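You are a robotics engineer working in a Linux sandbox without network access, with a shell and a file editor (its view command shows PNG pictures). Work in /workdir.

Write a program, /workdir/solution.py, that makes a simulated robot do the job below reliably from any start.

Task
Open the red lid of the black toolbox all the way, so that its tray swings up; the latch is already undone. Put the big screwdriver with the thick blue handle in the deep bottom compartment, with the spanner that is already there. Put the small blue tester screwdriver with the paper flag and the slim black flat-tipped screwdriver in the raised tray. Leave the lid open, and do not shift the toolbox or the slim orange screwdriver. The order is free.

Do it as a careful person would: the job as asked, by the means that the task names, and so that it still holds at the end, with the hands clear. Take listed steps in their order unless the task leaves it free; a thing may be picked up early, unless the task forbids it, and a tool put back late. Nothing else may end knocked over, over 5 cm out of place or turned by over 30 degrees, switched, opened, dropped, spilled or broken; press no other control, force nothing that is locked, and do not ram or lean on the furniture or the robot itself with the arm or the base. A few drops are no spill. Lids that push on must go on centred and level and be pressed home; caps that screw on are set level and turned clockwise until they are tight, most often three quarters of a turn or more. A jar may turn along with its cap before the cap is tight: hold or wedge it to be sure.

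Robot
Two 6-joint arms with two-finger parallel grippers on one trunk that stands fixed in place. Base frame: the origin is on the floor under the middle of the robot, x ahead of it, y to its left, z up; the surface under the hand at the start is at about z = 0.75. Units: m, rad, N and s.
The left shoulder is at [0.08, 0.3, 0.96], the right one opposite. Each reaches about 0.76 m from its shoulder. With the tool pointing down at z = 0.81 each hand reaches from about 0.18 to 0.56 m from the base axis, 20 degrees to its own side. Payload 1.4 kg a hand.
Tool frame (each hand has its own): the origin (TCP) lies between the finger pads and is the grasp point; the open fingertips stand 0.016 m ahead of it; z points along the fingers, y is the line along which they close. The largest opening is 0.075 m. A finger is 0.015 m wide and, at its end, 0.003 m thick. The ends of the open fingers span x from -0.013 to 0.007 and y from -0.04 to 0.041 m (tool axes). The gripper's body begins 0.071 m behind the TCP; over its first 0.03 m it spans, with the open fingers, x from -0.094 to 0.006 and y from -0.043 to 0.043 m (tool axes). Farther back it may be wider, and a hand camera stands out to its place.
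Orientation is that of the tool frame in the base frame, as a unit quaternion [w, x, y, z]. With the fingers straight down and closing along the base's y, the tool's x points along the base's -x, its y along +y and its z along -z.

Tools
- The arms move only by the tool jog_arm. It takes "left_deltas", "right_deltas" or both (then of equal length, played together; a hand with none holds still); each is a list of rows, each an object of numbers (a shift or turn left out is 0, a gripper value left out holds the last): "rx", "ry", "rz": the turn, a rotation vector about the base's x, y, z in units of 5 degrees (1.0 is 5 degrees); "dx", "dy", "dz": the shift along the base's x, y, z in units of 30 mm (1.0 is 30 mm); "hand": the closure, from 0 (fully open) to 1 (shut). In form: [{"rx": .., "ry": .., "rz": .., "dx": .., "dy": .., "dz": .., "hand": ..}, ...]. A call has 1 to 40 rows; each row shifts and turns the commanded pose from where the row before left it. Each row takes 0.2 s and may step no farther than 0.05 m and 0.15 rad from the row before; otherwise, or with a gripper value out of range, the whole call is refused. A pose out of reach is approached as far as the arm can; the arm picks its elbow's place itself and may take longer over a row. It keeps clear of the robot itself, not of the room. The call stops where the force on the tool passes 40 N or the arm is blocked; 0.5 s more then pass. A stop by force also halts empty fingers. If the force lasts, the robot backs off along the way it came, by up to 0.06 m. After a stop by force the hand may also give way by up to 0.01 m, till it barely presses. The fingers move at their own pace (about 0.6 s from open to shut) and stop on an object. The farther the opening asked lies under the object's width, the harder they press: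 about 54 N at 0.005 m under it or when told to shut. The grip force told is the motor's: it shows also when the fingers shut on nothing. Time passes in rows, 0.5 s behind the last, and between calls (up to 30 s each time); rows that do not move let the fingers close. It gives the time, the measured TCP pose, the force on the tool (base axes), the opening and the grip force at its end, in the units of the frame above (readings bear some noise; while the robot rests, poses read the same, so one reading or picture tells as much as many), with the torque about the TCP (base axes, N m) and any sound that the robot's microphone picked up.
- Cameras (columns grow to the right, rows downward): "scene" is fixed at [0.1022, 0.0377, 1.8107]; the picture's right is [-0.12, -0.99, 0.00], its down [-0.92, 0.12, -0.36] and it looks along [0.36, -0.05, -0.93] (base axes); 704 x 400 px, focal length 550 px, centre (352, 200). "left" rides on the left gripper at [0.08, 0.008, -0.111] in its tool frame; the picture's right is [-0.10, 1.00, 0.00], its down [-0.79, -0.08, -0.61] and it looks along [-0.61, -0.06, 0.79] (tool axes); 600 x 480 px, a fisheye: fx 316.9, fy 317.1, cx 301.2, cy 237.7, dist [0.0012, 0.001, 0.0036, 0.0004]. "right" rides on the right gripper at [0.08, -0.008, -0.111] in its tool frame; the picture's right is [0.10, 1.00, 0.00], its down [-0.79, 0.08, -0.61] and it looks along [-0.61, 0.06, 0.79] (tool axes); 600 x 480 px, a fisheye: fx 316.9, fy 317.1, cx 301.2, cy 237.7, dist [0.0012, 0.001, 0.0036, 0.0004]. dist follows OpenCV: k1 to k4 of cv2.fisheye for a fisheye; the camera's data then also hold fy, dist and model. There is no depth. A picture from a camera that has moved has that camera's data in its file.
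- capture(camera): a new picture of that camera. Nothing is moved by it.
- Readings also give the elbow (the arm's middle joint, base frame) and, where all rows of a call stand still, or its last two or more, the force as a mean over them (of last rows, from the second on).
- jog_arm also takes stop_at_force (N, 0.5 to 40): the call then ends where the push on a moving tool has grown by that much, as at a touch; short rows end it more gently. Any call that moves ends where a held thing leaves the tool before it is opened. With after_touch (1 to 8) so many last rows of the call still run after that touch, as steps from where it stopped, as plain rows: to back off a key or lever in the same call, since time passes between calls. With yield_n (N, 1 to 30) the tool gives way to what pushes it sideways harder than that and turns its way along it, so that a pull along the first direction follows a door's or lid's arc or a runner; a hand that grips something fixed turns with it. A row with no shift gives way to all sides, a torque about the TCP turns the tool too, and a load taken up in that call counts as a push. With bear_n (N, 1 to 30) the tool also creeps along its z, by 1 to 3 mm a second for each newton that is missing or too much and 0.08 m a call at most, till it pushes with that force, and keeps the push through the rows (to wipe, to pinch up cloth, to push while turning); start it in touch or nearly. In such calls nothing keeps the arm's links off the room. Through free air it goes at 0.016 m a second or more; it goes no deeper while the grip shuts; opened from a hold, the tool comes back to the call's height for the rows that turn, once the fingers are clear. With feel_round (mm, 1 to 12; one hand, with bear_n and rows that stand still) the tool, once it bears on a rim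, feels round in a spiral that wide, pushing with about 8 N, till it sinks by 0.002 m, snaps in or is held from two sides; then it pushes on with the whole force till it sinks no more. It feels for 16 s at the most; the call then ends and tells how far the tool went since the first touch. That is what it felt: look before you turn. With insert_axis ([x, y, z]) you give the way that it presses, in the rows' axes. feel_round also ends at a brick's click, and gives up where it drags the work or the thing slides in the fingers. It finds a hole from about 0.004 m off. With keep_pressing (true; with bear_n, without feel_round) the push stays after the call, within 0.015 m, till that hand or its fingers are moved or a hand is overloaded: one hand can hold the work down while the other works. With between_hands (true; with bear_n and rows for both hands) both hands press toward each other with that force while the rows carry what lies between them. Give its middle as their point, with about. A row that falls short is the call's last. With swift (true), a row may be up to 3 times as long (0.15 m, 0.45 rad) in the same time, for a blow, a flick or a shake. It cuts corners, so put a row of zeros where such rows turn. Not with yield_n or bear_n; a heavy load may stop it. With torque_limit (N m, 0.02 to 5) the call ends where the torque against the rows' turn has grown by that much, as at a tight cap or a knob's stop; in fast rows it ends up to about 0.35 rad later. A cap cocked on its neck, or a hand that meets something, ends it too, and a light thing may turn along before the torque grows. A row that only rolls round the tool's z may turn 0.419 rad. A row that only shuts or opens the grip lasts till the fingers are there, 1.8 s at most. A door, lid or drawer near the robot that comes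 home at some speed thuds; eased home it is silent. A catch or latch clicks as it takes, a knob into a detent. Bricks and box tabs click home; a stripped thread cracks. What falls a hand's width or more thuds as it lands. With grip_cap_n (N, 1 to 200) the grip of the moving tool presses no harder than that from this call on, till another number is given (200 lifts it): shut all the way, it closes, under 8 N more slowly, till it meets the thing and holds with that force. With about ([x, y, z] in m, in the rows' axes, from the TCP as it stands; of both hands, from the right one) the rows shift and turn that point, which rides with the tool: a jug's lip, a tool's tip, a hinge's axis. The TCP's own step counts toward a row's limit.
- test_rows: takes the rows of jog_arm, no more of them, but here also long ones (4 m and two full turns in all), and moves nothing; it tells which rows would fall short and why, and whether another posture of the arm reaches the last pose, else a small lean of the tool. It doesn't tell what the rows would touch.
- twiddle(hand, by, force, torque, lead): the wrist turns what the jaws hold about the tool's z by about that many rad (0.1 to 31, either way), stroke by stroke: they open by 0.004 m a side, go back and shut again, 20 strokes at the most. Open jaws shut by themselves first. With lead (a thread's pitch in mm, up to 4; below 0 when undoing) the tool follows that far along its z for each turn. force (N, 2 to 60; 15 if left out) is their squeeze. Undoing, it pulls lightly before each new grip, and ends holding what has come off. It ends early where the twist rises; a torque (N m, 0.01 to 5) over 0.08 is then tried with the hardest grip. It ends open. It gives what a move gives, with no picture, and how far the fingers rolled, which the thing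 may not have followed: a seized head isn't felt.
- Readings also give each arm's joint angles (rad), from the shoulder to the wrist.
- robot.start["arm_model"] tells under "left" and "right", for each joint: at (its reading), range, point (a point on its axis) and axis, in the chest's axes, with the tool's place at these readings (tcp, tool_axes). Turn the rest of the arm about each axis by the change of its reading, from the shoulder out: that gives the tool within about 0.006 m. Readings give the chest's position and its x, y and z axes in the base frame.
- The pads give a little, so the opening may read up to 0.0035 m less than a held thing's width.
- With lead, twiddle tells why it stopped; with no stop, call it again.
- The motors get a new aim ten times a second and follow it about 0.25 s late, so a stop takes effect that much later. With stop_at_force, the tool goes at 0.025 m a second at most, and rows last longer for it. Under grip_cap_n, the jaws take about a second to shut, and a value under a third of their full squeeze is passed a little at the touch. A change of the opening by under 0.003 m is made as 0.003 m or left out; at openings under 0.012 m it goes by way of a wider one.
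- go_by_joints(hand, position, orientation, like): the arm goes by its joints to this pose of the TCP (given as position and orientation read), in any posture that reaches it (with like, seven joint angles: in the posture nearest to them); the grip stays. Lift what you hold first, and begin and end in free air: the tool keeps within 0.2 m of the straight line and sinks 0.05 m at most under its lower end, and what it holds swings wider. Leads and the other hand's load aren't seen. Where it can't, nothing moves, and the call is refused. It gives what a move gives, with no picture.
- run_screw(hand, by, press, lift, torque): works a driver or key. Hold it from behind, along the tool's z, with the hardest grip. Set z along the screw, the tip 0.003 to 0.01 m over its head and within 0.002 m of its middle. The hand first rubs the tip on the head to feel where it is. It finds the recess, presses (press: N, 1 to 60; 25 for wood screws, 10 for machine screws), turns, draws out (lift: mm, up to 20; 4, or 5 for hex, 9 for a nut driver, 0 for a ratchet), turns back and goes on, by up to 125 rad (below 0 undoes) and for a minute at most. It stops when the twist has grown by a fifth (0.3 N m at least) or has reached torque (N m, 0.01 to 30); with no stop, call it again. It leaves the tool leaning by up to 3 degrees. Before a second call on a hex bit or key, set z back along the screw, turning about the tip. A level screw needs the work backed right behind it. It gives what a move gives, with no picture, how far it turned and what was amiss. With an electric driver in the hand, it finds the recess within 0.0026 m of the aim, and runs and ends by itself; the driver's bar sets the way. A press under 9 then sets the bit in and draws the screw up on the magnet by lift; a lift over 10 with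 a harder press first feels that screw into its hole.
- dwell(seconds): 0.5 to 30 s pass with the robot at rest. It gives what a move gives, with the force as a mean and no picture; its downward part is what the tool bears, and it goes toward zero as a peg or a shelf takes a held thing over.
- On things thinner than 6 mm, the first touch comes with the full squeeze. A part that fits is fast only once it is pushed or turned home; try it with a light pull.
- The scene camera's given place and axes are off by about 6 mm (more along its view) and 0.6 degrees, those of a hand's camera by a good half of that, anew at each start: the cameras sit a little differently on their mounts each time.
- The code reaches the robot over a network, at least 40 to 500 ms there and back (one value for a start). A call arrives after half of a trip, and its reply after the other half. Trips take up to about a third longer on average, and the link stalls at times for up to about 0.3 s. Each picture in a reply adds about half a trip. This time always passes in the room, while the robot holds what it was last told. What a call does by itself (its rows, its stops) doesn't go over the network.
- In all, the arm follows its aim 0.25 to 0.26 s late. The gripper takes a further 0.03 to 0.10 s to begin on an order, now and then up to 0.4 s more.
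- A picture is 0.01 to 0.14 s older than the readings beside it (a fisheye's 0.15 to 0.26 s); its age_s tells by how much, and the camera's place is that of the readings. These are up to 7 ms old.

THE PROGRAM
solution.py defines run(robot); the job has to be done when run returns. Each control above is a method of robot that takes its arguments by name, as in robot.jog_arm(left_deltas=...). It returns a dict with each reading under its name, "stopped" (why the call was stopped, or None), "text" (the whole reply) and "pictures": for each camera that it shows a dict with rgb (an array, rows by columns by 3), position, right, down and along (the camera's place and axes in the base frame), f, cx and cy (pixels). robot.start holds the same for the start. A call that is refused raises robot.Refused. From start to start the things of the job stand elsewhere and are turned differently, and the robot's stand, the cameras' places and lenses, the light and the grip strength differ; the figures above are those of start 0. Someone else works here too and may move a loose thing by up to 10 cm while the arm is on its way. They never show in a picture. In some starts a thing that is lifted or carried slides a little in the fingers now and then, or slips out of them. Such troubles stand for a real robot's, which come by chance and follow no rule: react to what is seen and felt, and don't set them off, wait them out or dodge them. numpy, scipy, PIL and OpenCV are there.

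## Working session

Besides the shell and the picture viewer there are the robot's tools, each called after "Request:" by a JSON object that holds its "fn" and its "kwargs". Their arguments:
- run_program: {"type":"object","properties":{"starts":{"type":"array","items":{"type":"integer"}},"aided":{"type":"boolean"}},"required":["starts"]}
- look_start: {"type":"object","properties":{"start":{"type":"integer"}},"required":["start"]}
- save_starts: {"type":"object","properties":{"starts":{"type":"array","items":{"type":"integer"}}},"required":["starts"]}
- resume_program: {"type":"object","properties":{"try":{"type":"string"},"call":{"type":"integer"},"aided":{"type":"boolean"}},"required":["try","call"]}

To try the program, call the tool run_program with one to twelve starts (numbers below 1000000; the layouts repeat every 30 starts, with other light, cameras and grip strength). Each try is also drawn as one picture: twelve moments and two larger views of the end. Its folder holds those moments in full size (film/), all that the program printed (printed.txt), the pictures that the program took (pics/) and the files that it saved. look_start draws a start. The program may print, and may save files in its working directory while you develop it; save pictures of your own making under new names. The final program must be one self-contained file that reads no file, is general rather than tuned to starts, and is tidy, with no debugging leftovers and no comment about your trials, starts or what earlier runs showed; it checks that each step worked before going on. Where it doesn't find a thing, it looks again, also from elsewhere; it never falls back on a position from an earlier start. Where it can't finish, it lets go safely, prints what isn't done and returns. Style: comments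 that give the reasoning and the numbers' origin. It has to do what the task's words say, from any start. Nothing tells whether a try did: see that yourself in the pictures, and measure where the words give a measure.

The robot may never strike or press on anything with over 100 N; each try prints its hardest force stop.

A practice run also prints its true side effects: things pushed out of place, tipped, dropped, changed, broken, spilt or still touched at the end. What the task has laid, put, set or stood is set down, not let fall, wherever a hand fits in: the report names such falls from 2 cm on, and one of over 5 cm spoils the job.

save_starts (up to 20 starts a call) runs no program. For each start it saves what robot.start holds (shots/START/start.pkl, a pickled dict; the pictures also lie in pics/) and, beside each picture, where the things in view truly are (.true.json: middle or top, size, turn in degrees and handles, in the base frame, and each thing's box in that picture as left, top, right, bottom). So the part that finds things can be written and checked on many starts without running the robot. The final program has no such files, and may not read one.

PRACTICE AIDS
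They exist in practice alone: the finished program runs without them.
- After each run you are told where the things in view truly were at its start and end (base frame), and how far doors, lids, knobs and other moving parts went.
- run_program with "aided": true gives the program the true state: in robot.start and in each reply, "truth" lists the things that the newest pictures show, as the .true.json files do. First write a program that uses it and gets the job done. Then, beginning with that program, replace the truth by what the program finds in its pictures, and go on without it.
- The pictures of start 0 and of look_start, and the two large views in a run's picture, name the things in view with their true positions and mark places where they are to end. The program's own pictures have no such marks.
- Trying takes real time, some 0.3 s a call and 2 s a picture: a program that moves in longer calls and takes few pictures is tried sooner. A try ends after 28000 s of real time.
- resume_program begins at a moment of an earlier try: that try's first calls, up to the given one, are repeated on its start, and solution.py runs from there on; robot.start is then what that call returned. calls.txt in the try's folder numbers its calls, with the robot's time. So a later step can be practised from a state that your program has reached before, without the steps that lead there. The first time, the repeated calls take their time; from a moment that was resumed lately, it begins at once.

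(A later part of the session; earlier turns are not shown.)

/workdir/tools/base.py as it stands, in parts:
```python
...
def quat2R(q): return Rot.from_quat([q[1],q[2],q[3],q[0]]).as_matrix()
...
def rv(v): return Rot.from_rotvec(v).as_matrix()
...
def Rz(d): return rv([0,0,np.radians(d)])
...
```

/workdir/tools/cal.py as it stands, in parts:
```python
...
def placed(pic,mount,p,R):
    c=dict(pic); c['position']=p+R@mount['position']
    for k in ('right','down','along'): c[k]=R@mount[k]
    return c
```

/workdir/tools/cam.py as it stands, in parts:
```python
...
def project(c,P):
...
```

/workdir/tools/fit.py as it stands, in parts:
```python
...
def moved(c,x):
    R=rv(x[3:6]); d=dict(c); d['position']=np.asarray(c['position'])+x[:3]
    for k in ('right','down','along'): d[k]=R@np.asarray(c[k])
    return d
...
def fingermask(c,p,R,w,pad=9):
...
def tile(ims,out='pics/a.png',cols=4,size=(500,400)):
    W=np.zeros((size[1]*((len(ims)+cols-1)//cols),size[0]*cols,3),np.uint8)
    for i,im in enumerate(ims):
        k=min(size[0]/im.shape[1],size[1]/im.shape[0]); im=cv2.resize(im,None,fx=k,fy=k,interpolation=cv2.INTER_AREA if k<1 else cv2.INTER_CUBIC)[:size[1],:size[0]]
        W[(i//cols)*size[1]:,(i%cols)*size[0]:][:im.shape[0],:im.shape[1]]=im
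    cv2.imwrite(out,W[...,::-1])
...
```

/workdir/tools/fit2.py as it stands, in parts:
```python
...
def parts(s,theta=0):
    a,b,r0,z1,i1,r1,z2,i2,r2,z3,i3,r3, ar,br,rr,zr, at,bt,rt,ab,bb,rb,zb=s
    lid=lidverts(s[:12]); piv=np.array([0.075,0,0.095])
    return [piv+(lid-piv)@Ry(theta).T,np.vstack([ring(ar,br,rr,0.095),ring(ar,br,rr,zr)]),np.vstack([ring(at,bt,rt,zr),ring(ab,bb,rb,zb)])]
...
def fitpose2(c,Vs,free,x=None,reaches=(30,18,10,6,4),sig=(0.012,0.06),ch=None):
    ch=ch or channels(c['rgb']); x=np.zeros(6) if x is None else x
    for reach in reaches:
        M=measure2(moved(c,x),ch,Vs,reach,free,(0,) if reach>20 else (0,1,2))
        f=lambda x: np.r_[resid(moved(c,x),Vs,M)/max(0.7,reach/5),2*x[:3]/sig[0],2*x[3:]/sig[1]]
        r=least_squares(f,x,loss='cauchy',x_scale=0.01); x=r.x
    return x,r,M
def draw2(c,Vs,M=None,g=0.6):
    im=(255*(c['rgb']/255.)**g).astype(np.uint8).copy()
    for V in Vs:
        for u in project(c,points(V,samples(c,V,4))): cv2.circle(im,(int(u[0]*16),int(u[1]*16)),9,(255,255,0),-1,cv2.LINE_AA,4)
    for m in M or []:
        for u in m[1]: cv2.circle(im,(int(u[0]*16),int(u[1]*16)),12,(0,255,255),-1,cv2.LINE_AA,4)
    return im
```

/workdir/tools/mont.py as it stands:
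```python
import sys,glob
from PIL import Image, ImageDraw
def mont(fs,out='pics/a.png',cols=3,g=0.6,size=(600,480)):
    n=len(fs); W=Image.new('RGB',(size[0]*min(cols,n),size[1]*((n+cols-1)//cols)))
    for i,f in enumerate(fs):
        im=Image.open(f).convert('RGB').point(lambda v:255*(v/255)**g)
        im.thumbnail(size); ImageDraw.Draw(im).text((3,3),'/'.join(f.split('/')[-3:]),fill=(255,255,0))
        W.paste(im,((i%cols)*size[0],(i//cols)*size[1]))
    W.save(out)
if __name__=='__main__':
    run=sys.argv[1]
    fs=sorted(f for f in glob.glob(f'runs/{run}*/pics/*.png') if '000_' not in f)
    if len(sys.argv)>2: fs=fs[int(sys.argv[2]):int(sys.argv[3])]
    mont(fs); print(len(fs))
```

```bash
cd /workdir; cut -c1-260 runs/008_start0/printed.txt | head -80; python3 tools/mont.py 008 0 9
```

```text
calib right [-1.1039 -0.0453 -1.5894] [ 0.2332  0.0509 -0.0505] 127 0.32467920118178567
right t 5.5 cmd [ 0.4167 -0.0303  0.8882] err mm [-2.2435  0.0676  0.9925] deg [-0.0932 -0.0088  0.0923] F [-1.6, -1.6, 2.9] w 0.0749 [1.042, 0.826, 0.0, 2.14, -1.257, 2.749, -1.443] []
   lid -0.0 [0.536, -0.033, 0.797] {'name': 'toolbox tray inside', 'top': [0.546, -0.058, 0.834], 'size': [0.188, 0.058], 'yaw': -90.0}
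off [ 7.7463 -5.4348 -2.4602] [-2.7931 -0.1067  1.7114] [109, 0, 55] 0.5736348804416129
tip [-104.3108   -6.8984   98.7333]
right t 7.5 cmd [ 0.432  -0.0248  0.8817] err mm [-1.5972  0.1329  3.9323] deg [ 0.1038 -0.2714  0.2782] F [-2.2, -3.1, 3.7] w 0.0749 [1.018, 0.853, 0.0, 2.059, -1.192, 2.744, -1.382] []
right t 8.5 cmd [ 0.4336 -0.025   0.8777] err mm [-2.0944  0.9658  3.4646] deg [-0.1054 -0.1647  0.4522] F [-1.8, -2.8, 2.1] w 0.0749 [1.016, 0.867, 0.0, 2.047, -1.178, 2.745, -1.375] []
   settled [-0.4972  0.8329 -0.4677] 1
   lid -0.0 [0.536, -0.033, 0.797] {'name': 'toolbox tray inside', 'top': [0.546, -0.058, 0.834], 'size': [0.188, 0.058], 'yaw': -90.0}
off [ 7.9953 -4.6515 -2.254 ] [-2.9603  0.0375  1.6227] [117, 0, 54] 0.49051815925937714
tip [-87.4097   1.3772  90.7049]
right t 10.1 cmd [ 0.4498 -0.0266  0.878 ] err mm [-1.5425 -0.0181  3.4031] deg [ 0.4361 -0.3823 -0.0083] F [-3.1, -2.5, 2.7] w 0.0749 [0.977, 0.887, 0.0, 2.007, -1.182, 2.717, -1.382] []
   settled [ 0.5518 -0.9839 -0.0615] 1
   lid -0.0 [0.536, -0.033, 0.797] {'name': 'toolbox tray inside', 'top': [0.546, -0.058, 0.834], 'size': [0.188, 0.058], 'yaw': -90.0}
off [ 8.1157 -5.531  -2.4175] [-2.8289  0.0159  1.6687] [104, 0, 58] 0.47311758505248913
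tip [-70.1864  -1.4943  90.796 ]
[(np.float64(0.39850210077613113), np.float64(0.1891634657160457))]
right t 12.2 cmd [ 0.4516 -0.0247  0.9024] err mm [-1.9814 -0.6815 -6.902 ] deg [-0.8631  0.5799 -0.3498] F [1.6, 3.1, -5.1] w 0.0749 [0.977, 0.836, 0.0, 2.009, -1.11, 2.714, -1.391] []
   lid 3.4 [0.536, -0.033, 0.797] {'name': 'toolbox tray inside', 'top': [0.546, -0.058, 0.837], 'size': [0.188, 0.058], 'yaw': -90.0}
[(np.float64(0.428312392270219), np.float64(0.18172748028977254))]
right t 14.1 cmd [ 0.4671 -0.0247  0.9198] err mm [ -5.411   -0.9815 -11.7506] deg [-1.3216  1.1278  0.0728] F [-2.3, 0.4, -3.3] w 0.0749 [0.953, 0.803, 0.0, 1.988, -1.051, 2.683, -1.396] []
   lid 8.2 [0.546, -0.034, 0.797] {'name': 'toolbox tray inside', 'top': [0.556, -0.059, 0.841], 'size': [0.188, 0.058], 'yaw': -91.0}
[(np.float64(0.4604292294777892), np.float64(0.17146210606411266))]
right t 16.3 cmd [ 0.4846 -0.0247  0.9547] err mm [ -5.0966  -0.4815 -11.3219] deg [-1.1187  0.8864 -0.168 ] F [-3.1, -0.7, -2.8] w 0.0749 [0.92, 0.726, 0.0, 1.932, -0.934, 2.656, -1.407] []
   lid 22.4 [0.553, -0.034, 0.797] {'name': 'toolbox tray inside', 'top': [0.568, -0.059, 0.851], 'size': [0.188, 0.058], 'yaw': -92.0}
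[(np.float64(0.5170578413832403), np.float64(0.1482017276550217))]
right t 18.4 cmd [ 0.5176 -0.0247  0.9848] err mm [-3.1398  3.2185 -7.2524] deg [-0.3487  0.3538  0.1399] F [-2.3, 0.1, -3.4] w 0.0749 [0.864, 0.707, 0.0, 1.798, -0.81, 2.595, -1.422] []
   lid 37.7 [0.567, -0.031, 0.797] {'name': 'toolbox tray inside', 'top': [0.588, -0.059, 0.861], 'size': [0.188, 0.058], 'yaw': -96.0}
[(np.float64(0.5678863800214202), np.float64(0.12562467139697625))]
right t 20.5 cmd [ 0.5502 -0.0247  0.9922] err mm [-2.5703 -0.2815  4.4781] deg [ 0.2787 -0.2652 -0.2368] F [-4.6, -2.9, 0.3] w 0.0749 [0.808, 0.733, 0.0, 1.67, -0.735, 2.545, -1.436] []
   lid 50.5 [0.567, -0.031, 0.797] {'name': 'toolbox tray inside', 'top': [0.597, -0.06, 0.867], 'size': [0.188, 0.058], 'yaw': -96.0}
[(np.float64(0.6107534487526669), np.float64(0.10464582780152104))]
right t 22.4 cmd [ 0.5802 -0.0247  0.9922] err mm [-2.9703 -0.2815  4.5781] deg [ 0.396  -0.2778 -0.1259] F [-4.6, -4.2, 1.2] w 0.0749 [0.764, 0.799, 0.0, 1.546, -0.682, 2.499, -1.44] []
   lid 51.1 [0.567, -0.031, 0.797] {'name': 'toolbox tray inside', 'top': [0.597, -0.06, 0.867], 'size': [0.188, 0.058], 'yaw': -96.0}
[(np.float64(0.610273698095191), np.float64(0.08277191838473241))]
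right t 24.4 cmd [ 0.6102 -0.0247  0.9922] err mm [-2.1703 -0.5815  5.2781] deg [ 0.5005 -0.4015 -0.1321] F [-6.8, -6.0, 0.9] w 0.0749 [0.723, 0.88, 0.0, 1.396, -0.62, 2.459, -1.447] []
   lid 64.3 [0.567, -0.031, 0.797] {'name': 'toolbox tray inside', 'top': [0.607, -0.061, 0.871], 'size': [0.188, 0.058], 'yaw': -96.0}
[(np.float64(0.6059014831939846), np.float64(0.06447858013340607))]
right t 26.5 cmd [ 0.6352 -0.0247  0.9872] err mm [-1.8703 -0.1815  5.5781] deg [ 0.4942 -0.5188 -0.0211] F [-7.2, -5.2, 0.1] w 0.0749 [0.693, 0.963, 0.0, 1.258, -0.569, 2.429, -1.45] []
   lid 76.2 [0.567, -0.031, 0.797] {'name': 'toolbox tray inside', 'top': [0.617, -0.062, 0.873], 'size': [0.188, 0.058], 'yaw': -96.0}
[(np.float64(0.6028161659853617), np.float64(0.049917645459312376))]
right t 28.7 cmd [ 0.6552 -0.0247  0.9772] err mm [-0.8703  0.3185  5.1781] deg [ 0.4878 -0.5125 -0.2493] F [-11.5, -8.3, 2.7] w 0.0749 [0.668, 1.054, 0.0, 1.126, -0.531, 2.405, -1.452] []
   lid 120.0 [0.567, -0.031, 0.797] {'name': 'toolbox tray inside', 'top': [0.649, -0.065, 0.862], 'size': [0.188, 0.058], 'yaw': -96.0}
[(np.float64(0.6000381938408401), np.float64(0.03450934045516407))]
right t 30.5 cmd [ 0.6752 -0.0247  0.9722] err mm [-1.4703  0.5185  4.8781] deg [ 0.4942 -0.5188 -0.0211] F [-9.5, -7.3, 1.5] w 0.0749 [0.649, 1.138, 0.0, 0.979, -0.471, 2.384, -1.456] []
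   lid 120.0 [0.567, -0.031, 0.797] {'name': 'toolbox tray inside', 'top': [0.649, -0.065, 0.862], 'size': [0.188, 0.058], 'yaw': -96.0}
[(np.float64(0.43404149521089064), np.float64(0.1768739025452965))]
right t 35.4 cmd [ 0.4702 -0.0247  0.9872] err mm [ 2.7297  0.6185 -5.7219] deg [-1.1834  0.7106  0.1191] F [3.8, 3.8, -2.1] w 0.0749 [0.934, 0.614, 0.0, 1.939, -0.833, 2.665, -1.412] []
   lid 120.0 [0.567, -0.031, 0.797] {'name': 'toolbox tray inside', 'top': [0.649, -0.065, 0.862], 'size': [0.188, 0.058], 'yaw': -96.0}
right t 39.5 cmd [ 0.419 -0.033  0.95 ] err mm [-1.   0.  -5.3] deg [-0.8544  0.3332  0.2662] F [4.5, 5.4, -0.2] w 0.0749 [0.778, 0.288, 0.0, 1.758, 0.487, 2.094, 0.6] []
   lid 120.0 [0.567, -0.031, 0.797] {'name': 'toolbox tray inside', 'top': [0.649, -0.065, 0.862], 'size': [0.188, 0.058], 'yaw': -96.0}
right t 42.0 cmd [ 0.469 -0.033  0.95 ] err mm [-1.2  0.8  2.1] deg [ 0.2122 -0.7418  0.1435] F [-10.8, -8.6, -5.1] w 0.0749 [0.583, 0.897, 0.0, 0.627, 1.386, 1.716, 0.564] []
   lid 120.0 [0.567, -0.031, 0.797] {'name': 'toolbox tray inside', 'top': [0.649, -0.065, 0.862], 'size': [0.188, 0.058], 'yaw': -96.0}
right t 45.2 cmd [ 0.389 -0.283  0.95 ] err mm [-0.7 -0.4 -2.2] deg [-0.2272  0.4089 -0.0299] F [5.4, 1.1, 0.7] w 0.0749 [0.052, 0.154, 0.0, 1.775, 0.96, 1.588, 0.051] []
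   lid 120.0 [0.567, -0.031, 0.797] {'name': 'toolbox tray inside', 'top': [0.649, -0.065, 0.862], 'size': [0.188, 0.058], 'yaw': -96.0}
[{'name': 'toolbox lid', 'centre': [0.704, -0.047, 0.897], 'handles': [[0.723, -0.049, 0.974]], 'moves': 'turns', 'axis': [0.11, 0.99, 0.0], 'pivot': [0.645, -0.04, 0.845], 'now': 120.0, 'shut_open': [0.0, 120.0]}, {'name': 'big cross-head screwdriver', 'centr
9
```

View /workdir/runs/008_start0/film.png

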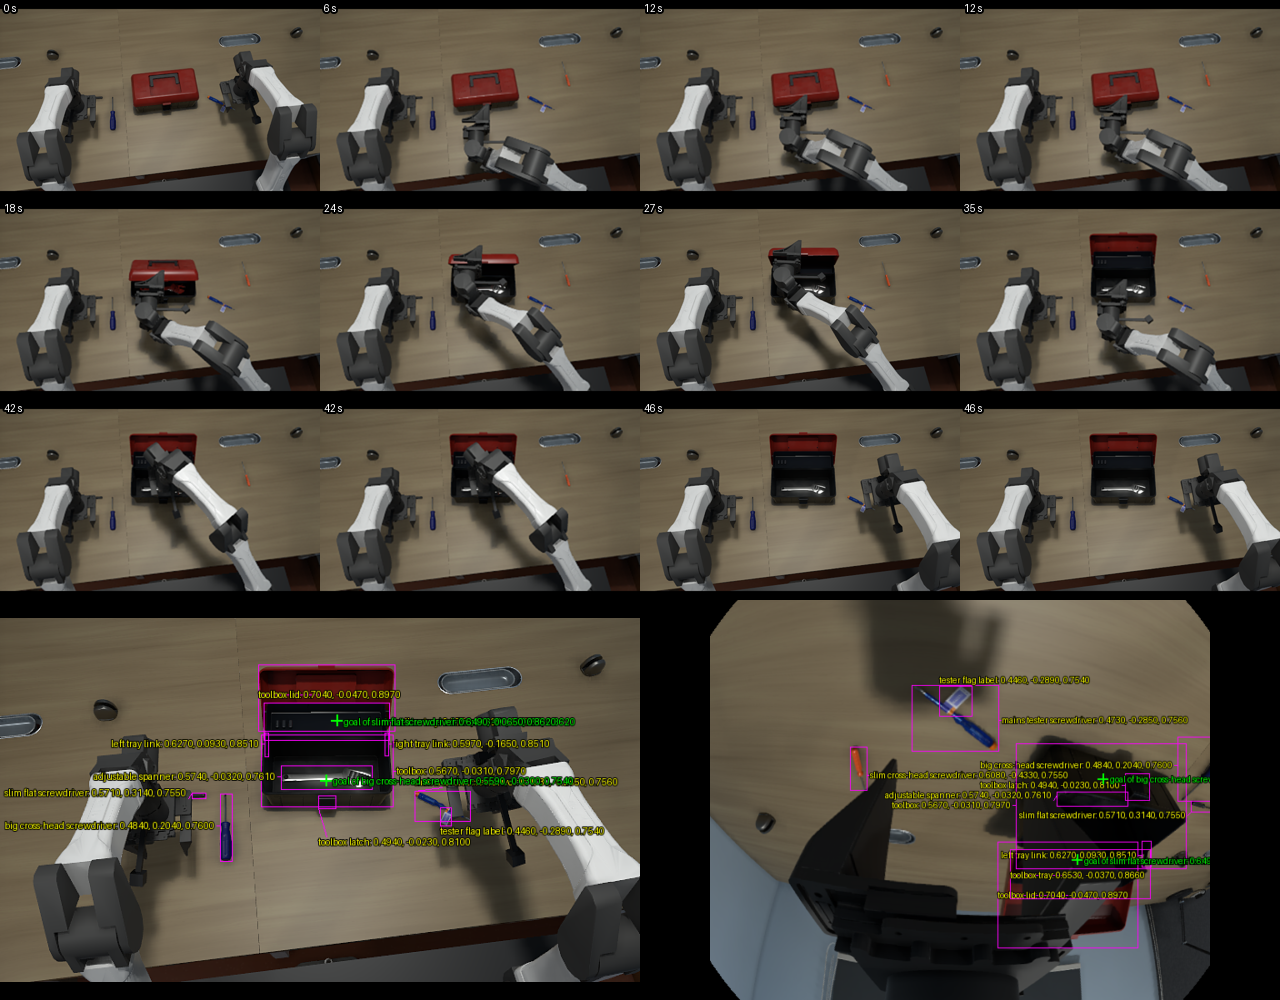

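```bash
cd /workdir; python3 tools/mont.py 008 0 9; cp pics/a.png pics/b.png; python3 tools/mont.py 008 9 20; grep -n -i "thud\|sound" runs/008_start0/calls.txt | head; head -c 1500 runs/008_start0/calls.txt; python3 - <<'E'
import pickle
L=pickle.load(open('runs/008_start0/log.pkl','rb'))
for r in L:
    if 'state' in r: print(repr(r['state']['text'][:150]), [k for k in r['state'] if 'sound' in k])
print(L[12]['state']['text'])
E
```

```text
9
10
1 5.5 s jog_arm
2 6.1 s capture
3 7.5 s jog_arm
4 8.5 s jog_arm
5 8.8 s capture
6 10.1 s jog_arm
7 10.5 s capture
8 12.2 s jog_arm
9 12.5 s capture
10 14.1 s jog_arm
11 14.5 s capture
12 16.3 s jog_arm
13 16.6 s capture
14 18.4 s jog_arm
15 18.9 s capture
16 20.5 s jog_arm
17 20.8 s capture
18 22.4 s jog_arm
19 22.8 s capture
20 24.4 s jog_arm
21 24.9 s capture
22 26.5 s jog_arm
23 26.8 s capture
24 27.3 s capture
25 28.7 s jog_arm
26 29.1 s capture
27 30.5 s jog_arm
28 30.8 s capture
29 35.4 s jog_arm
30 35.7 s capture
31 39.5 s jog_arm
32 39.9 s capture
33 42.0 s jog_arm
34 42.4 s capture
35 45.2 s jog_arm
36 45.5 s capture
37 46.0 s capture
'time_s: 5.5\nleft_position: [0.3994, 0.3027, 0.8849]\nleft_orientation: [0.005, 0.0, 1.0, 0.004]\nleft_force: [0.7, 1.2, -0.3]\nleft_wrist_torque: [0.02, ' []
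'time_s: 8.5\nleft_position: [0.3994, 0.3027, 0.8849]\nleft_orientation: [0.005, 0.0, 1.0, 0.004]\nleft_force: [-0.6, 0.7, 0.0]\nleft_wrist_torque: [0.01, ' []
'time_s: 10.1\nleft_position: [0.3994, 0.3027, 0.8849]\nleft_orientation: [0.005, 0.0, 1.0, 0.004]\nleft_force: [-0.8, -0.7, -0.1]\nleft_wrist_torque: [0.0' []
'time_s: 12.2\nleft_position: [0.3994, 0.3027, 0.8849]\nleft_orientation: [0.005, 0.0, 1.0, 0.004]\nleft_force: [-0.5, 0.3, 0.4]\nleft_wrist_torque: [0.01,' []
'time_s: 14.1\nleft_position: [0.3994, 0.3027, 0.8849]\nleft_orientation: [0.005, 0.0, 1.0, 0.004]\nleft_force: [0.8, 0.3, 0.1]\nleft_wrist_torque: [0.01, ' []
'time_s: 16.3\nleft_position: [0.3994, 0.3027, 0.8849]\nleft_orientation: [0.005, 0.0, 1.0, 0.004]\nleft_force: [-0.9, 0.1, -0.2]\nleft_wrist_torque: [-0.0' []
'time_s: 18.4\nleft_position: [0.3994, 0.3027, 0.8849]\nleft_orientation: [0.005, 0.0, 1.0, 0.004]\nleft_force: [0.4, -0.2, 0.5]\nleft_wrist_torque: [-0.03' []
'time_s: 20.5\nleft_position: [0.3994, 0.3026, 0.8849]\nleft_orientation: [0.005, 0.0, 1.0, 0.004]\nleft_force: [0.2, 0.7, -0.9]\nleft_wrist_torque: [-0.03' []
'time_s: 22.4\nleft_position: [0.3994, 0.3026, 0.8849]\nleft_orientation: [0.005, 0.0, 1.0, 0.004]\nleft_force: [-0.3, 0.0, 0.2]\nleft_wrist_torque: [0.03,' []
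'time_s: 24.4\nleft_position: [0.3994, 0.3026, 0.8849]\nleft_orientation: [0.005, 0.0, 1.0, 0.004]\nleft_force: [-0.3, 0.4, 0.4]\nleft_wrist_torque: [-0.01' []
'time_s: 26.5\nleft_position: [0.3994, 0.3026, 0.8849]\nleft_orientation: [0.005, 0.0, 1.0, 0.004]\nleft_force: [0.5, -0.1, 0.1]\nleft_wrist_torque: [0.01,' []
'time_s: 28.7\nleft_position: [0.3994, 0.3026, 0.8849]\nleft_orientation: [0.005, 0.0, 1.0, 0.004]\nleft_force: [-0.2, 0.5, 0.6]\nleft_wrist_torque: [-0.04' []
'time_s: 30.5\nleft_position: [0.3994, 0.3026, 0.8849]\nleft_orientation: [0.005, 0.0, 1.0, 0.004]\nleft_force: [-1.0, 0.2, -0.2]\nleft_wrist_torque: [0.03' []
'time_s: 35.4\nleft_position: [0.3994, 0.3026, 0.8849]\nleft_orientation: [0.005, 0.0, 1.0, 0.004]\nleft_force: [0.1, 0.1, -0.2]\nleft_wrist_torque: [-0.03' []
'time_s: 39.5\nleft_position: [0.3994, 0.3026, 0.8849]\nleft_orientation: [0.005, 0.0, 1.0, 0.004]\nleft_force: [-0.5, 0.3, 0.6]\nleft_wrist_torque: [-0.02' []
'time_s: 42.0\nleft_position: [0.3994, 0.3027, 0.8849]\nleft_orientation: [0.005, 0.0, 1.0, 0.004]\nleft_force: [-0.5, 0.5, 0.5]\nleft_wrist_torque: [0.02,' []
'time_s: 45.2\nleft_position: [0.3994, 0.3026, 0.8849]\nleft_orientation: [0.005, 0.0, 1.0, 0.004]\nleft_force: [0.0, -0.2, 0.6]\nleft_wrist_torque: [0.01,' []
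time_s: 28.7
left_position: [0.3994, 0.3026, 0.8849]
left_orientation: [0.005, 0.0, 1.0, 0.004]
left_force: [-0.2, 0.5, 0.6]
left_wrist_torque: [-0.04, 0.04, -0.03]
left_gripper_width: 0.0749
left_gripper_force: 0.0
left_joint angles: [-0.003, 0.466, 0.0, 1.627, 1.038, 1.578, -0.003]
left_elbow: [0.1988, 0.3, 1.196]
right_position: [0.6543, -0.0244, 0.9824]
right_orientation: [0.459, -0.451, 0.568, -0.513]
right_force: [-11.5, -8.3, 2.7]
right_wrist_torque: [0.07, -0.1, -0.04]
right_gripper_width: 0.0749
right_gripper_force: 0.1
right_joint angles: [0.668, 1.054, 0.0, 1.126, -0.531, 2.405, -1.452]
right_elbow: [0.2557, -0.145, 1.091]
right joints allow a turn about the tool's z of: [3.491, -0.524]
chest position: [0.0, -0.0001, 0.9601]
chest axes: [[1.0, 0.0, 0.0], [0.0, 1.0, 0.0], [0.0, 0.0, 1.0]]
```

View /workdir/pics/b.png

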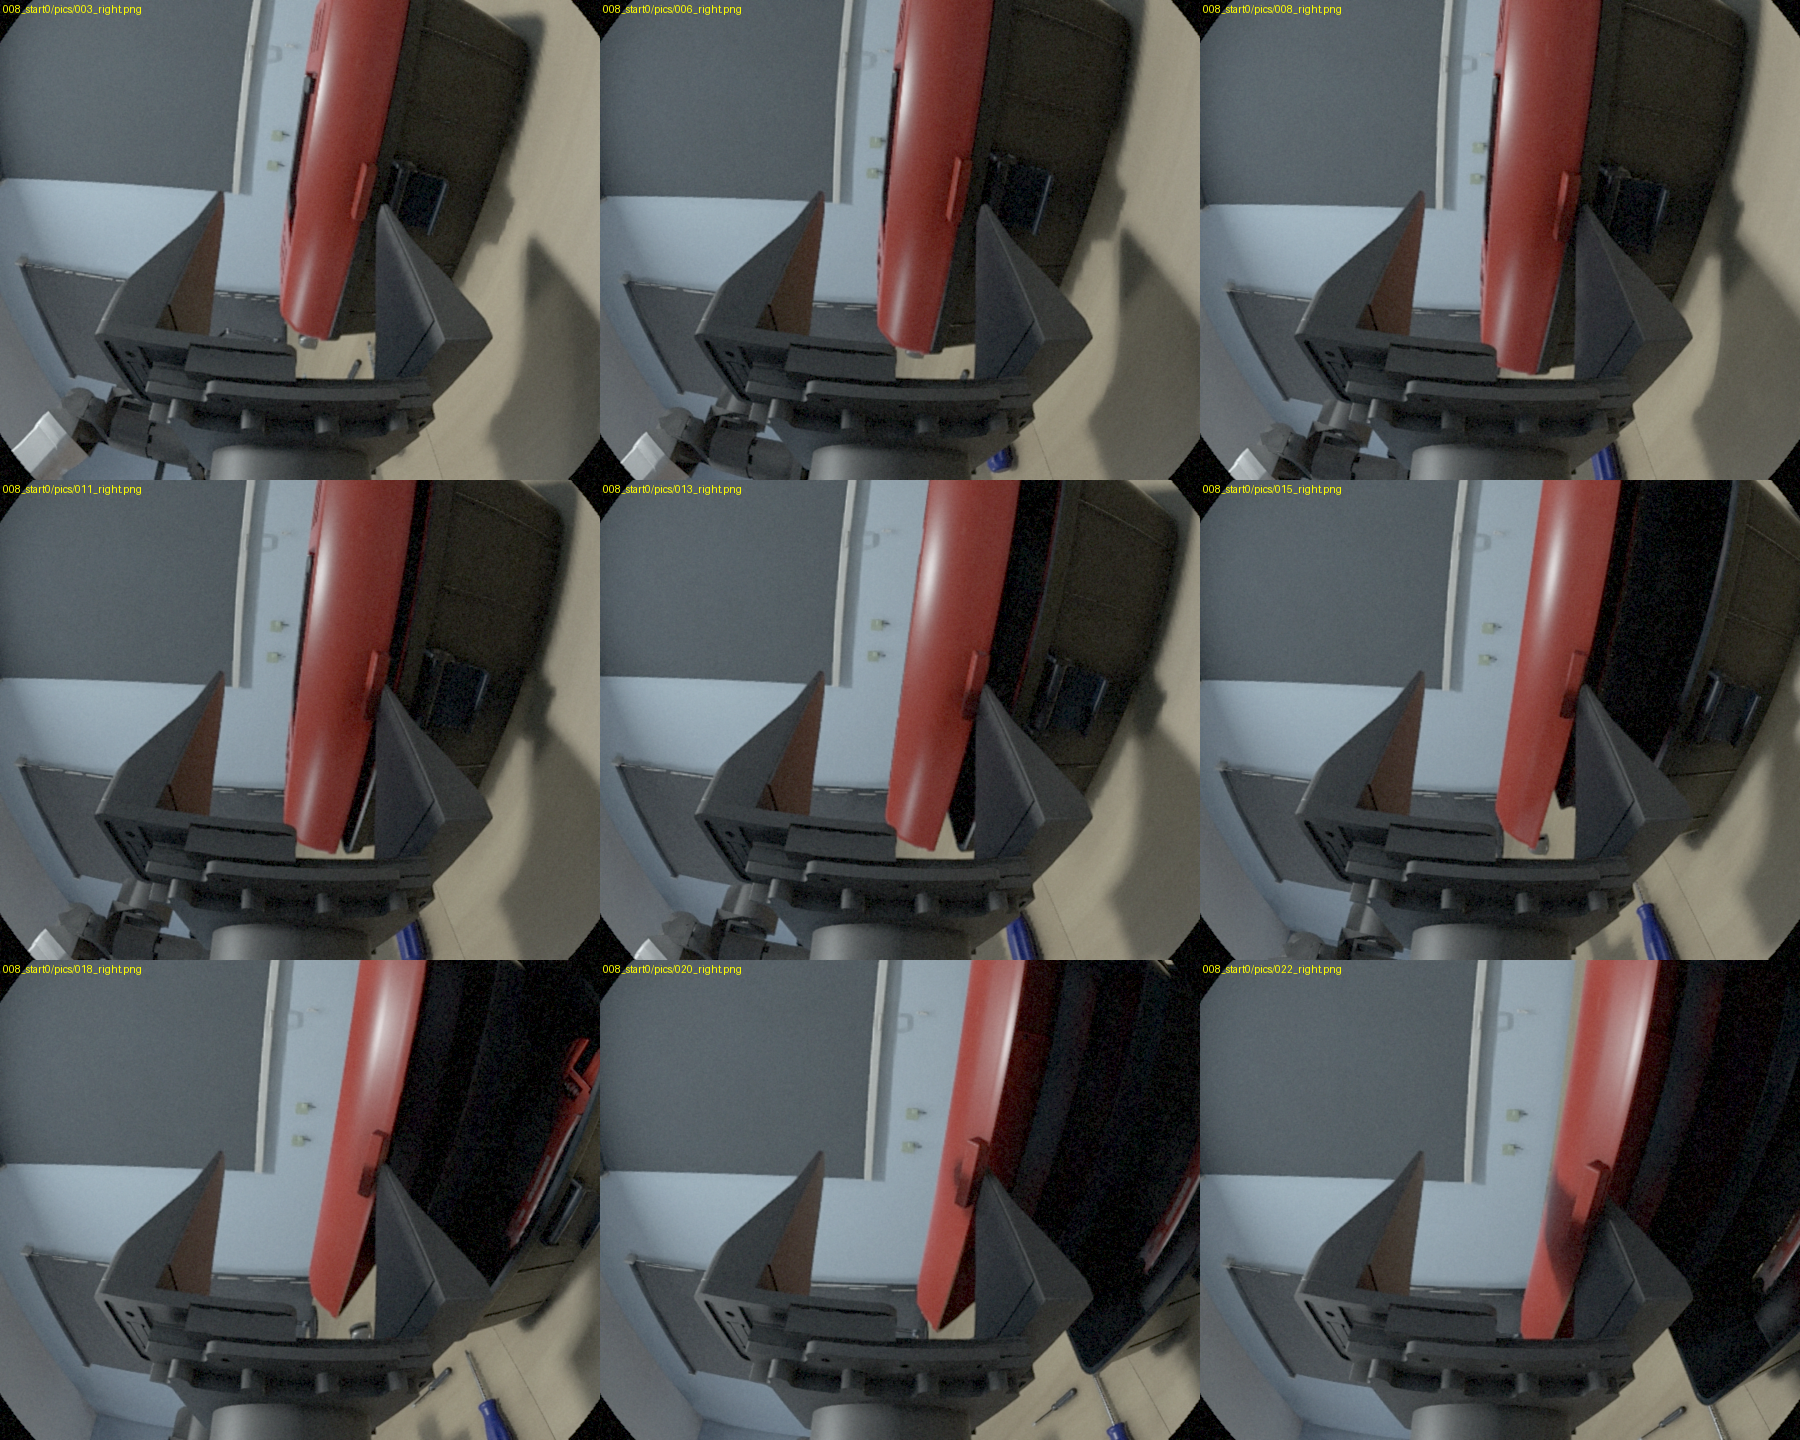

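View /workdir/pics/a.png

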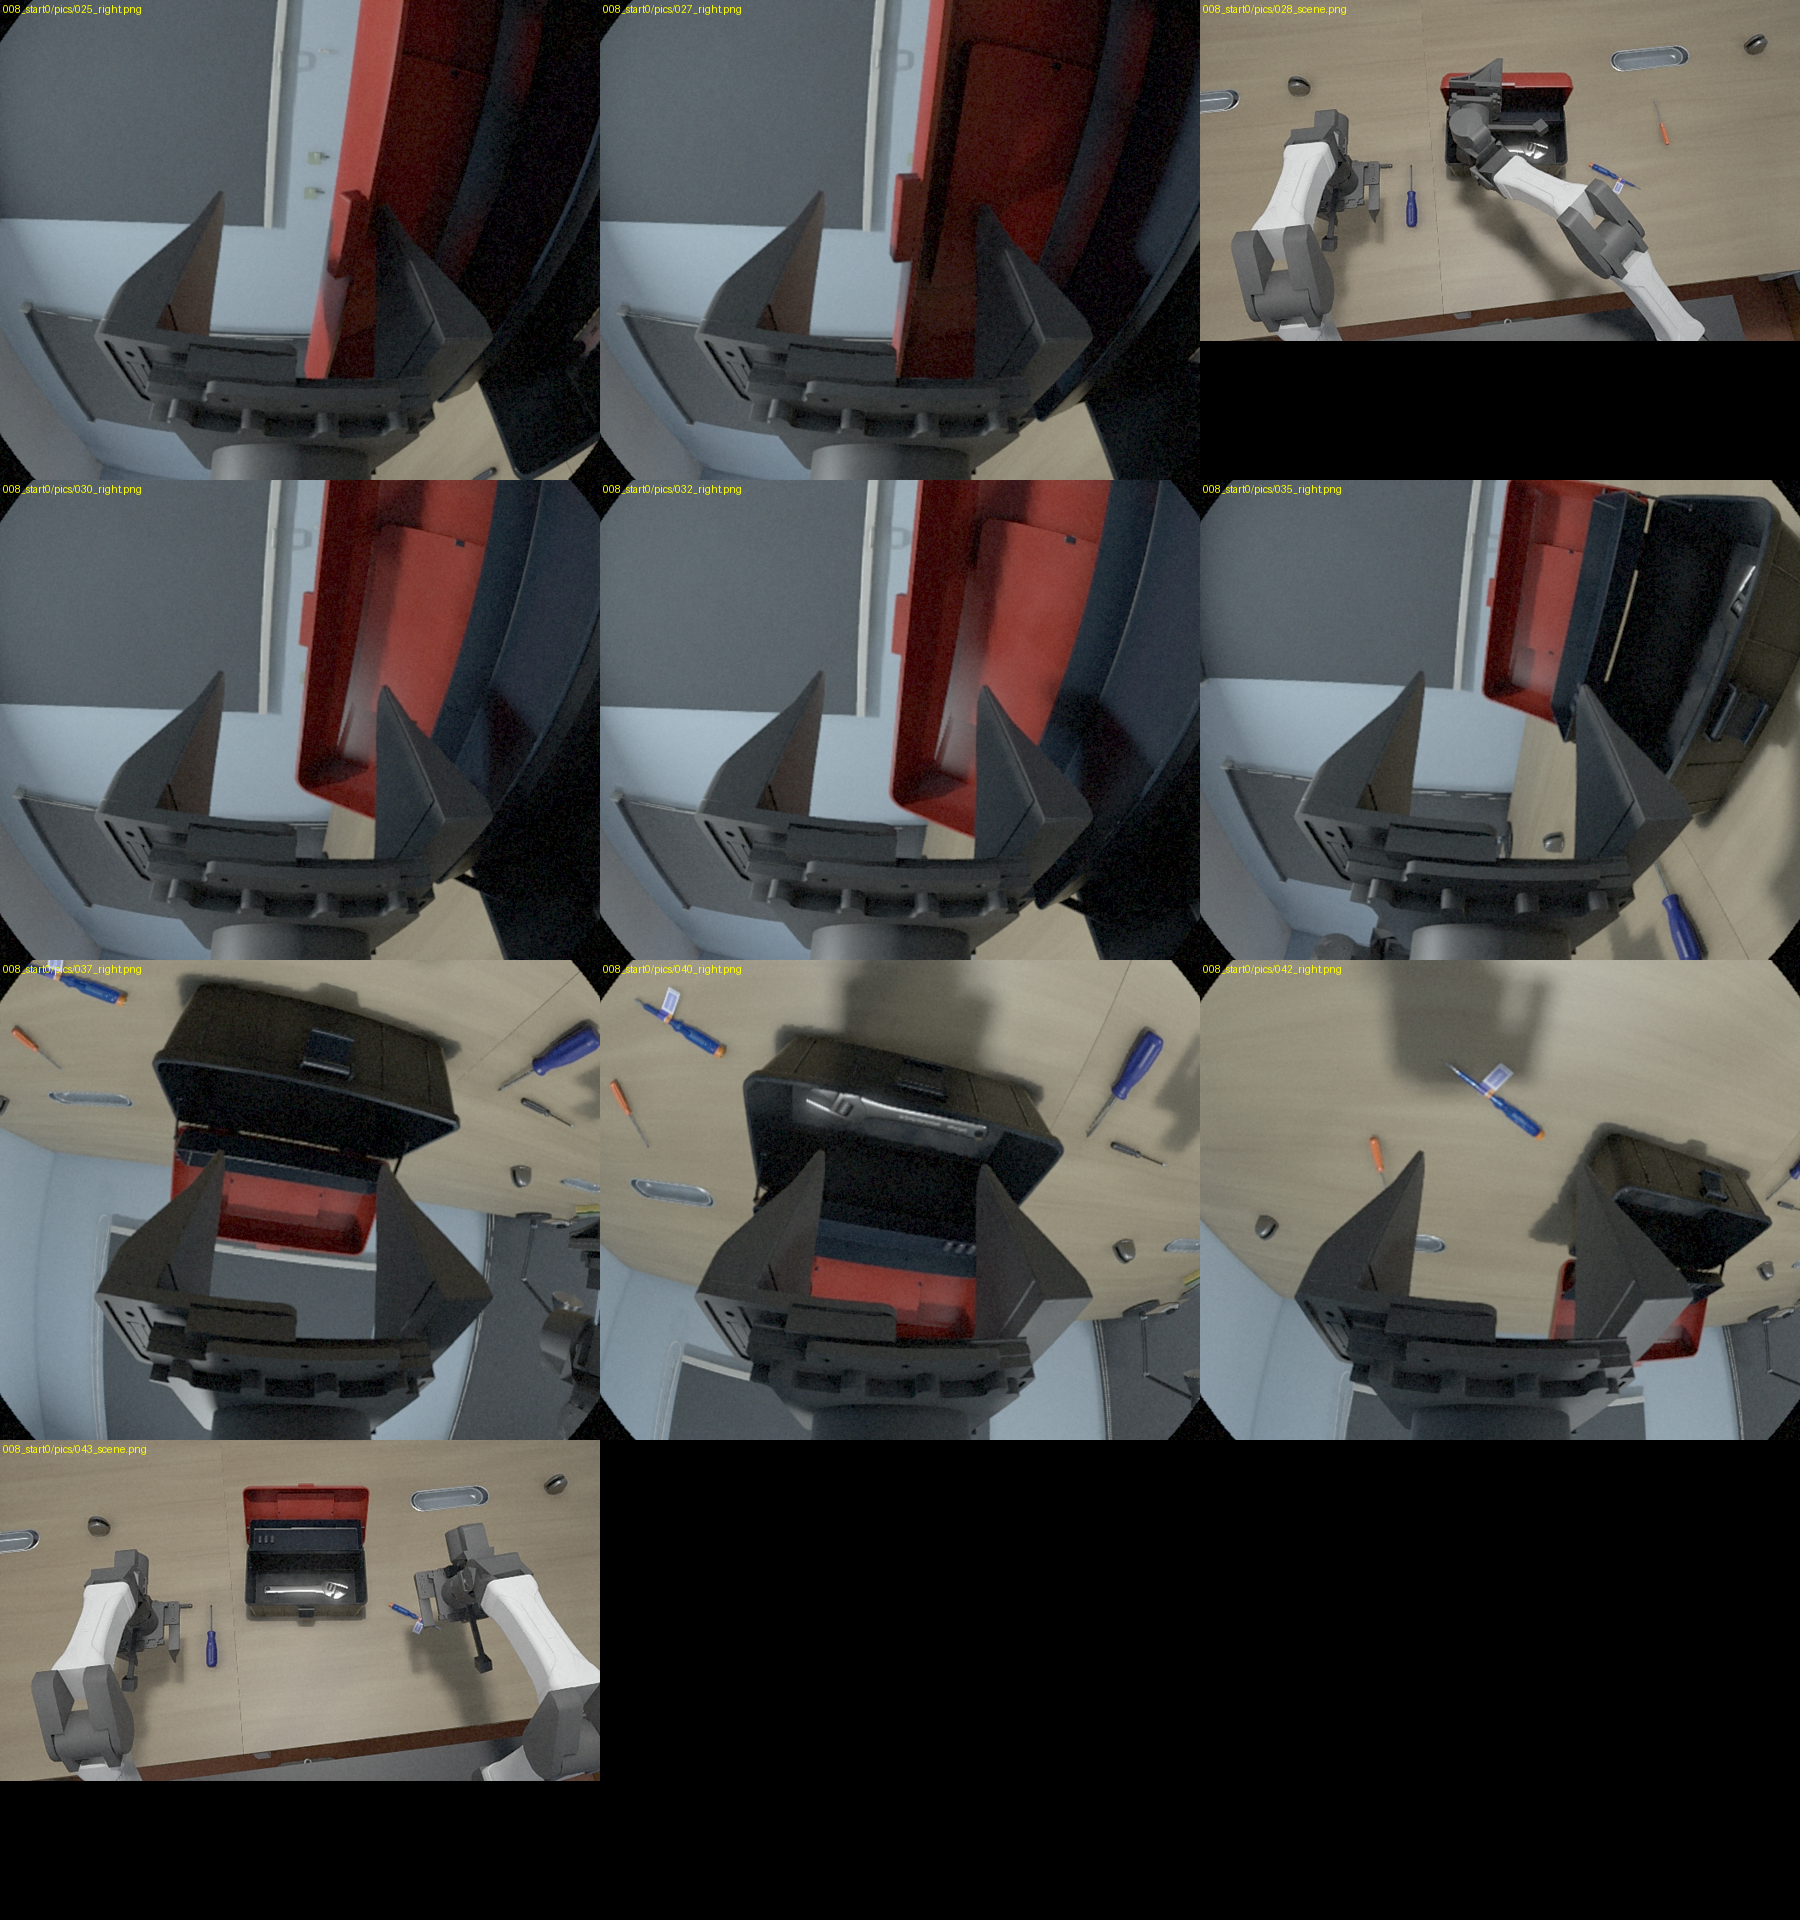

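```bash
cd /workdir; cat > /tmp/z1.py <<'E'
import sys,pickle
sys.path.insert(0,'tools')
from cal import *
L=pickle.load(open('runs/008_start0/log.pkl','rb'))
c=L[-1]['pictures']['scene']
a=cv2.resize((255*(c['rgb'][85:270,275:445]/255.)**0.45).astype(np.uint8),None,fx=5,fy=5,interpolation=cv2.INTER_CUBIC)
c=L[-5]['pictures']['right']
b=cv2.resize((255*(cv2.GaussianBlur(c['rgb'],(0,0),0.7)[0:300,270:480]/255.)**0.4).astype(np.uint8),None,fx=3,fy=3,interpolation=cv2.INTER_CUBIC)
tile([a,b],cols=2,size=(860,925))
E
python3 /tmp/z1.py
```

```text
(no output)
```

View /workdir/pics/a.png

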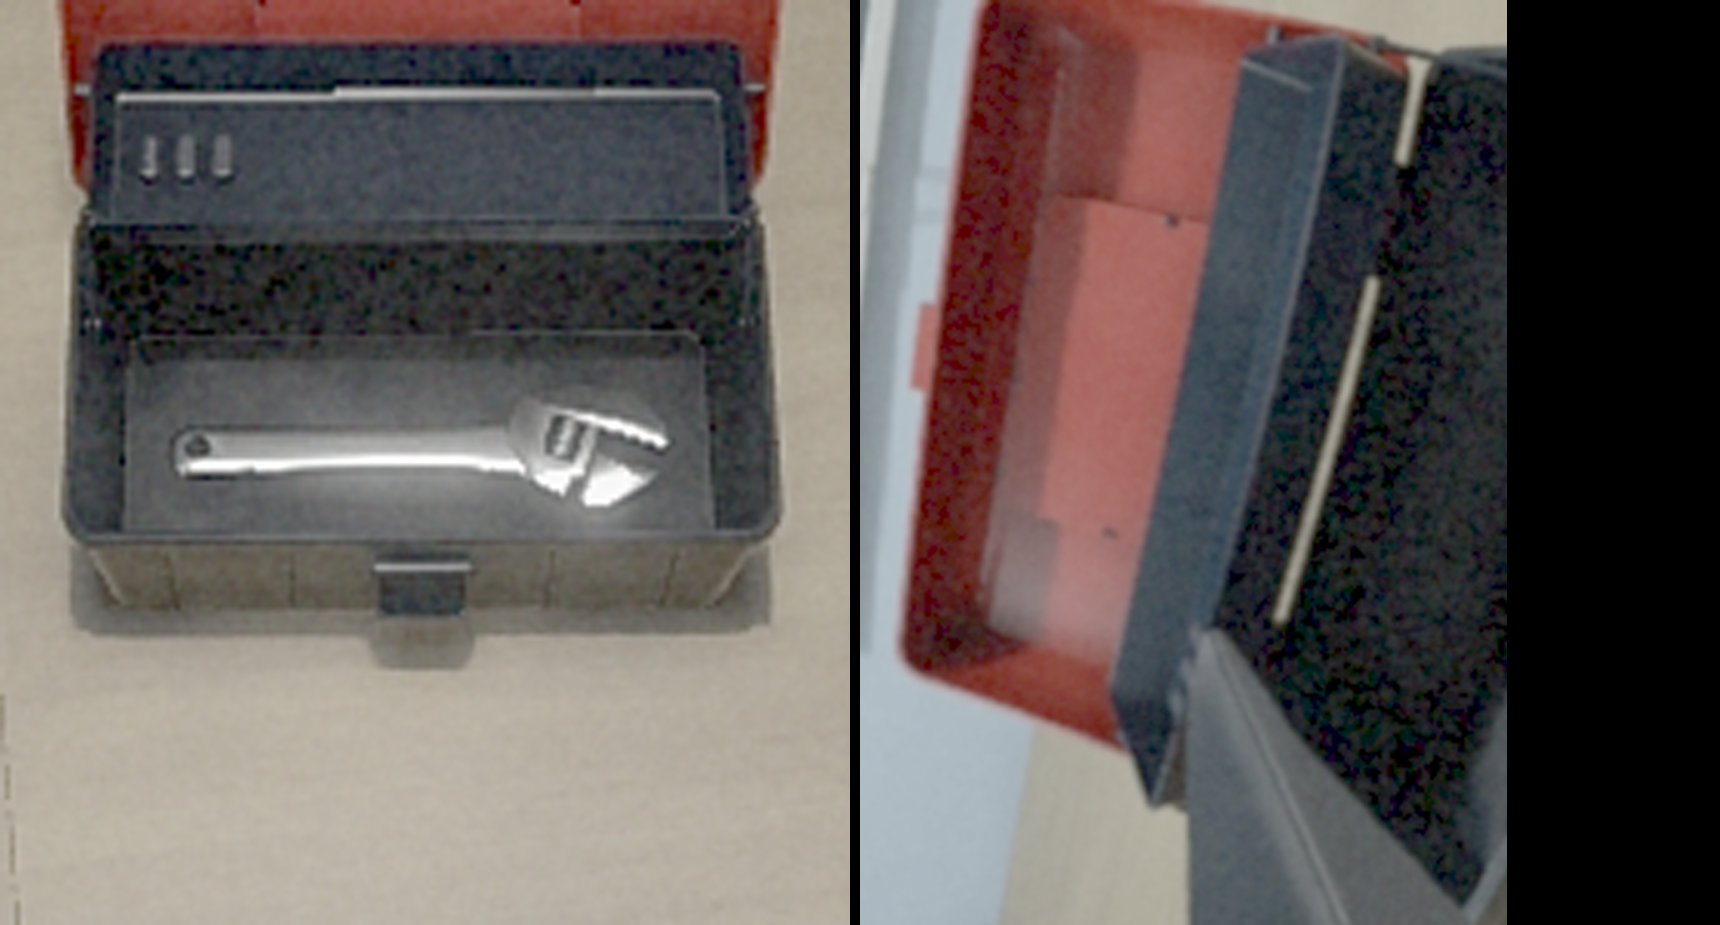

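```bash
cd /workdir; cat > /tmp/z2.py <<'E'
import sys,pickle
sys.path.insert(0,'tools')
from cal import *
L=pickle.load(open('runs/008_start0/log.pkl','rb'))
Rb=Rz(-6.1); o=np.array([0.645,-0.04,0.75])-Rb@[0.075,0,0]
Vs=[V@Rb.T+o for V in parts(S,120)]
ims=[]; cams=[]
def line(im,c,P,k,col=(0,255,0)):
    Q=np.vstack([a+(b-a)*np.linspace(0,1,25)[:,None] for a,b in zip(P,np.roll(P,-1,0))])
    for u in project(c,Q@Rb.T+o)*k+(k-1)/2: cv2.circle(im,(int(u[0]*16),int(u[1]*16)),14,col,-1,cv2.LINE_AA,4)
def rectz(x0,x1,b,z): return np.array([[x0,-b,z],[x1,-b,z],[x1,b,z],[x0,b,z]])*1e-3
for i in (-5,-4,-3,-2,-1):
    r=L[i]
    if i==-1: c=r['pictures']['scene']; free=np.ones(c['rgb'].shape[:2],bool); x=None
    else:
        p=np.array(r['state']['right_position']); R=quat2R(r['state']['right_orientation'])
        c=placed(r['pictures']['right'],r['mount'],p,R); free=fingermask(c,p,R,0.075)
        D=rv(np.radians([-2.8,0,1.6])); x=np.r_[[0.008,-0.005,-0.002]+D@(c['position']-p)-(c['position']-p),np.radians([-2.8,0,1.6])]
    x,rr,M=fitpose2(c,Vs,free,x,reaches=(18,10,6,4) if i!=-1 else (10,6,4))
    print(i,x[:3]*1e3,np.degrees(x[3:]),[len(m[1]) for m in M],np.median(abs(rr.fun)))
    c=moved(c,x); cams.append(c)
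    im=cv2.resize(draw2(c,Vs,M,0.45),None,fx=3,fy=3,interpolation=cv2.INTER_CUBIC)
    line(im,c,rectz(48,116,126,136),3); line(im,c,rectz(51,113,123,112),3,(255,0,255))
    u=project(c,np.vstack(Vs))*3; a=np.maximum(u.min(0)-20,0).astype(int); b=(u.max(0)+20).astype(int)
    ims.append(im[a[1]:b[1],a[0]:b[0]])
pickle.dump((cams,Rb,o),open('/tmp/open_cams.pkl','wb'))
tile([ims[k] for k in (0,1,2,4)],cols=2,size=(900,800))
E
python3 /tmp/z2.py
```

```text
-5 [ 7.9422 -8.9655 -5.3937] [-3.0639 -0.2792  1.4648] [59, 55, 28] 0.4332810570346708
-4 [ 5.9738 -8.7526  6.0479] [-2.0461  2.0805  1.874 ] [28, 72, 78] 0.40111679961174107
-3 [ 9.5077 -0.1997  5.7263] [-1.9012  2.2722  1.0879] [0, 66, 57] 0.6329205103969697
-2 [ 8.5945 -3.5419 -3.0012] [0.2099 1.0524 1.9313] [14, 24, 38] 0.2957172123231441
-1 [-22.4404   0.5316 -21.6303] [-0.3143 -2.0756  0.6076] [56, 40, 24] 0.5436236147083326
```

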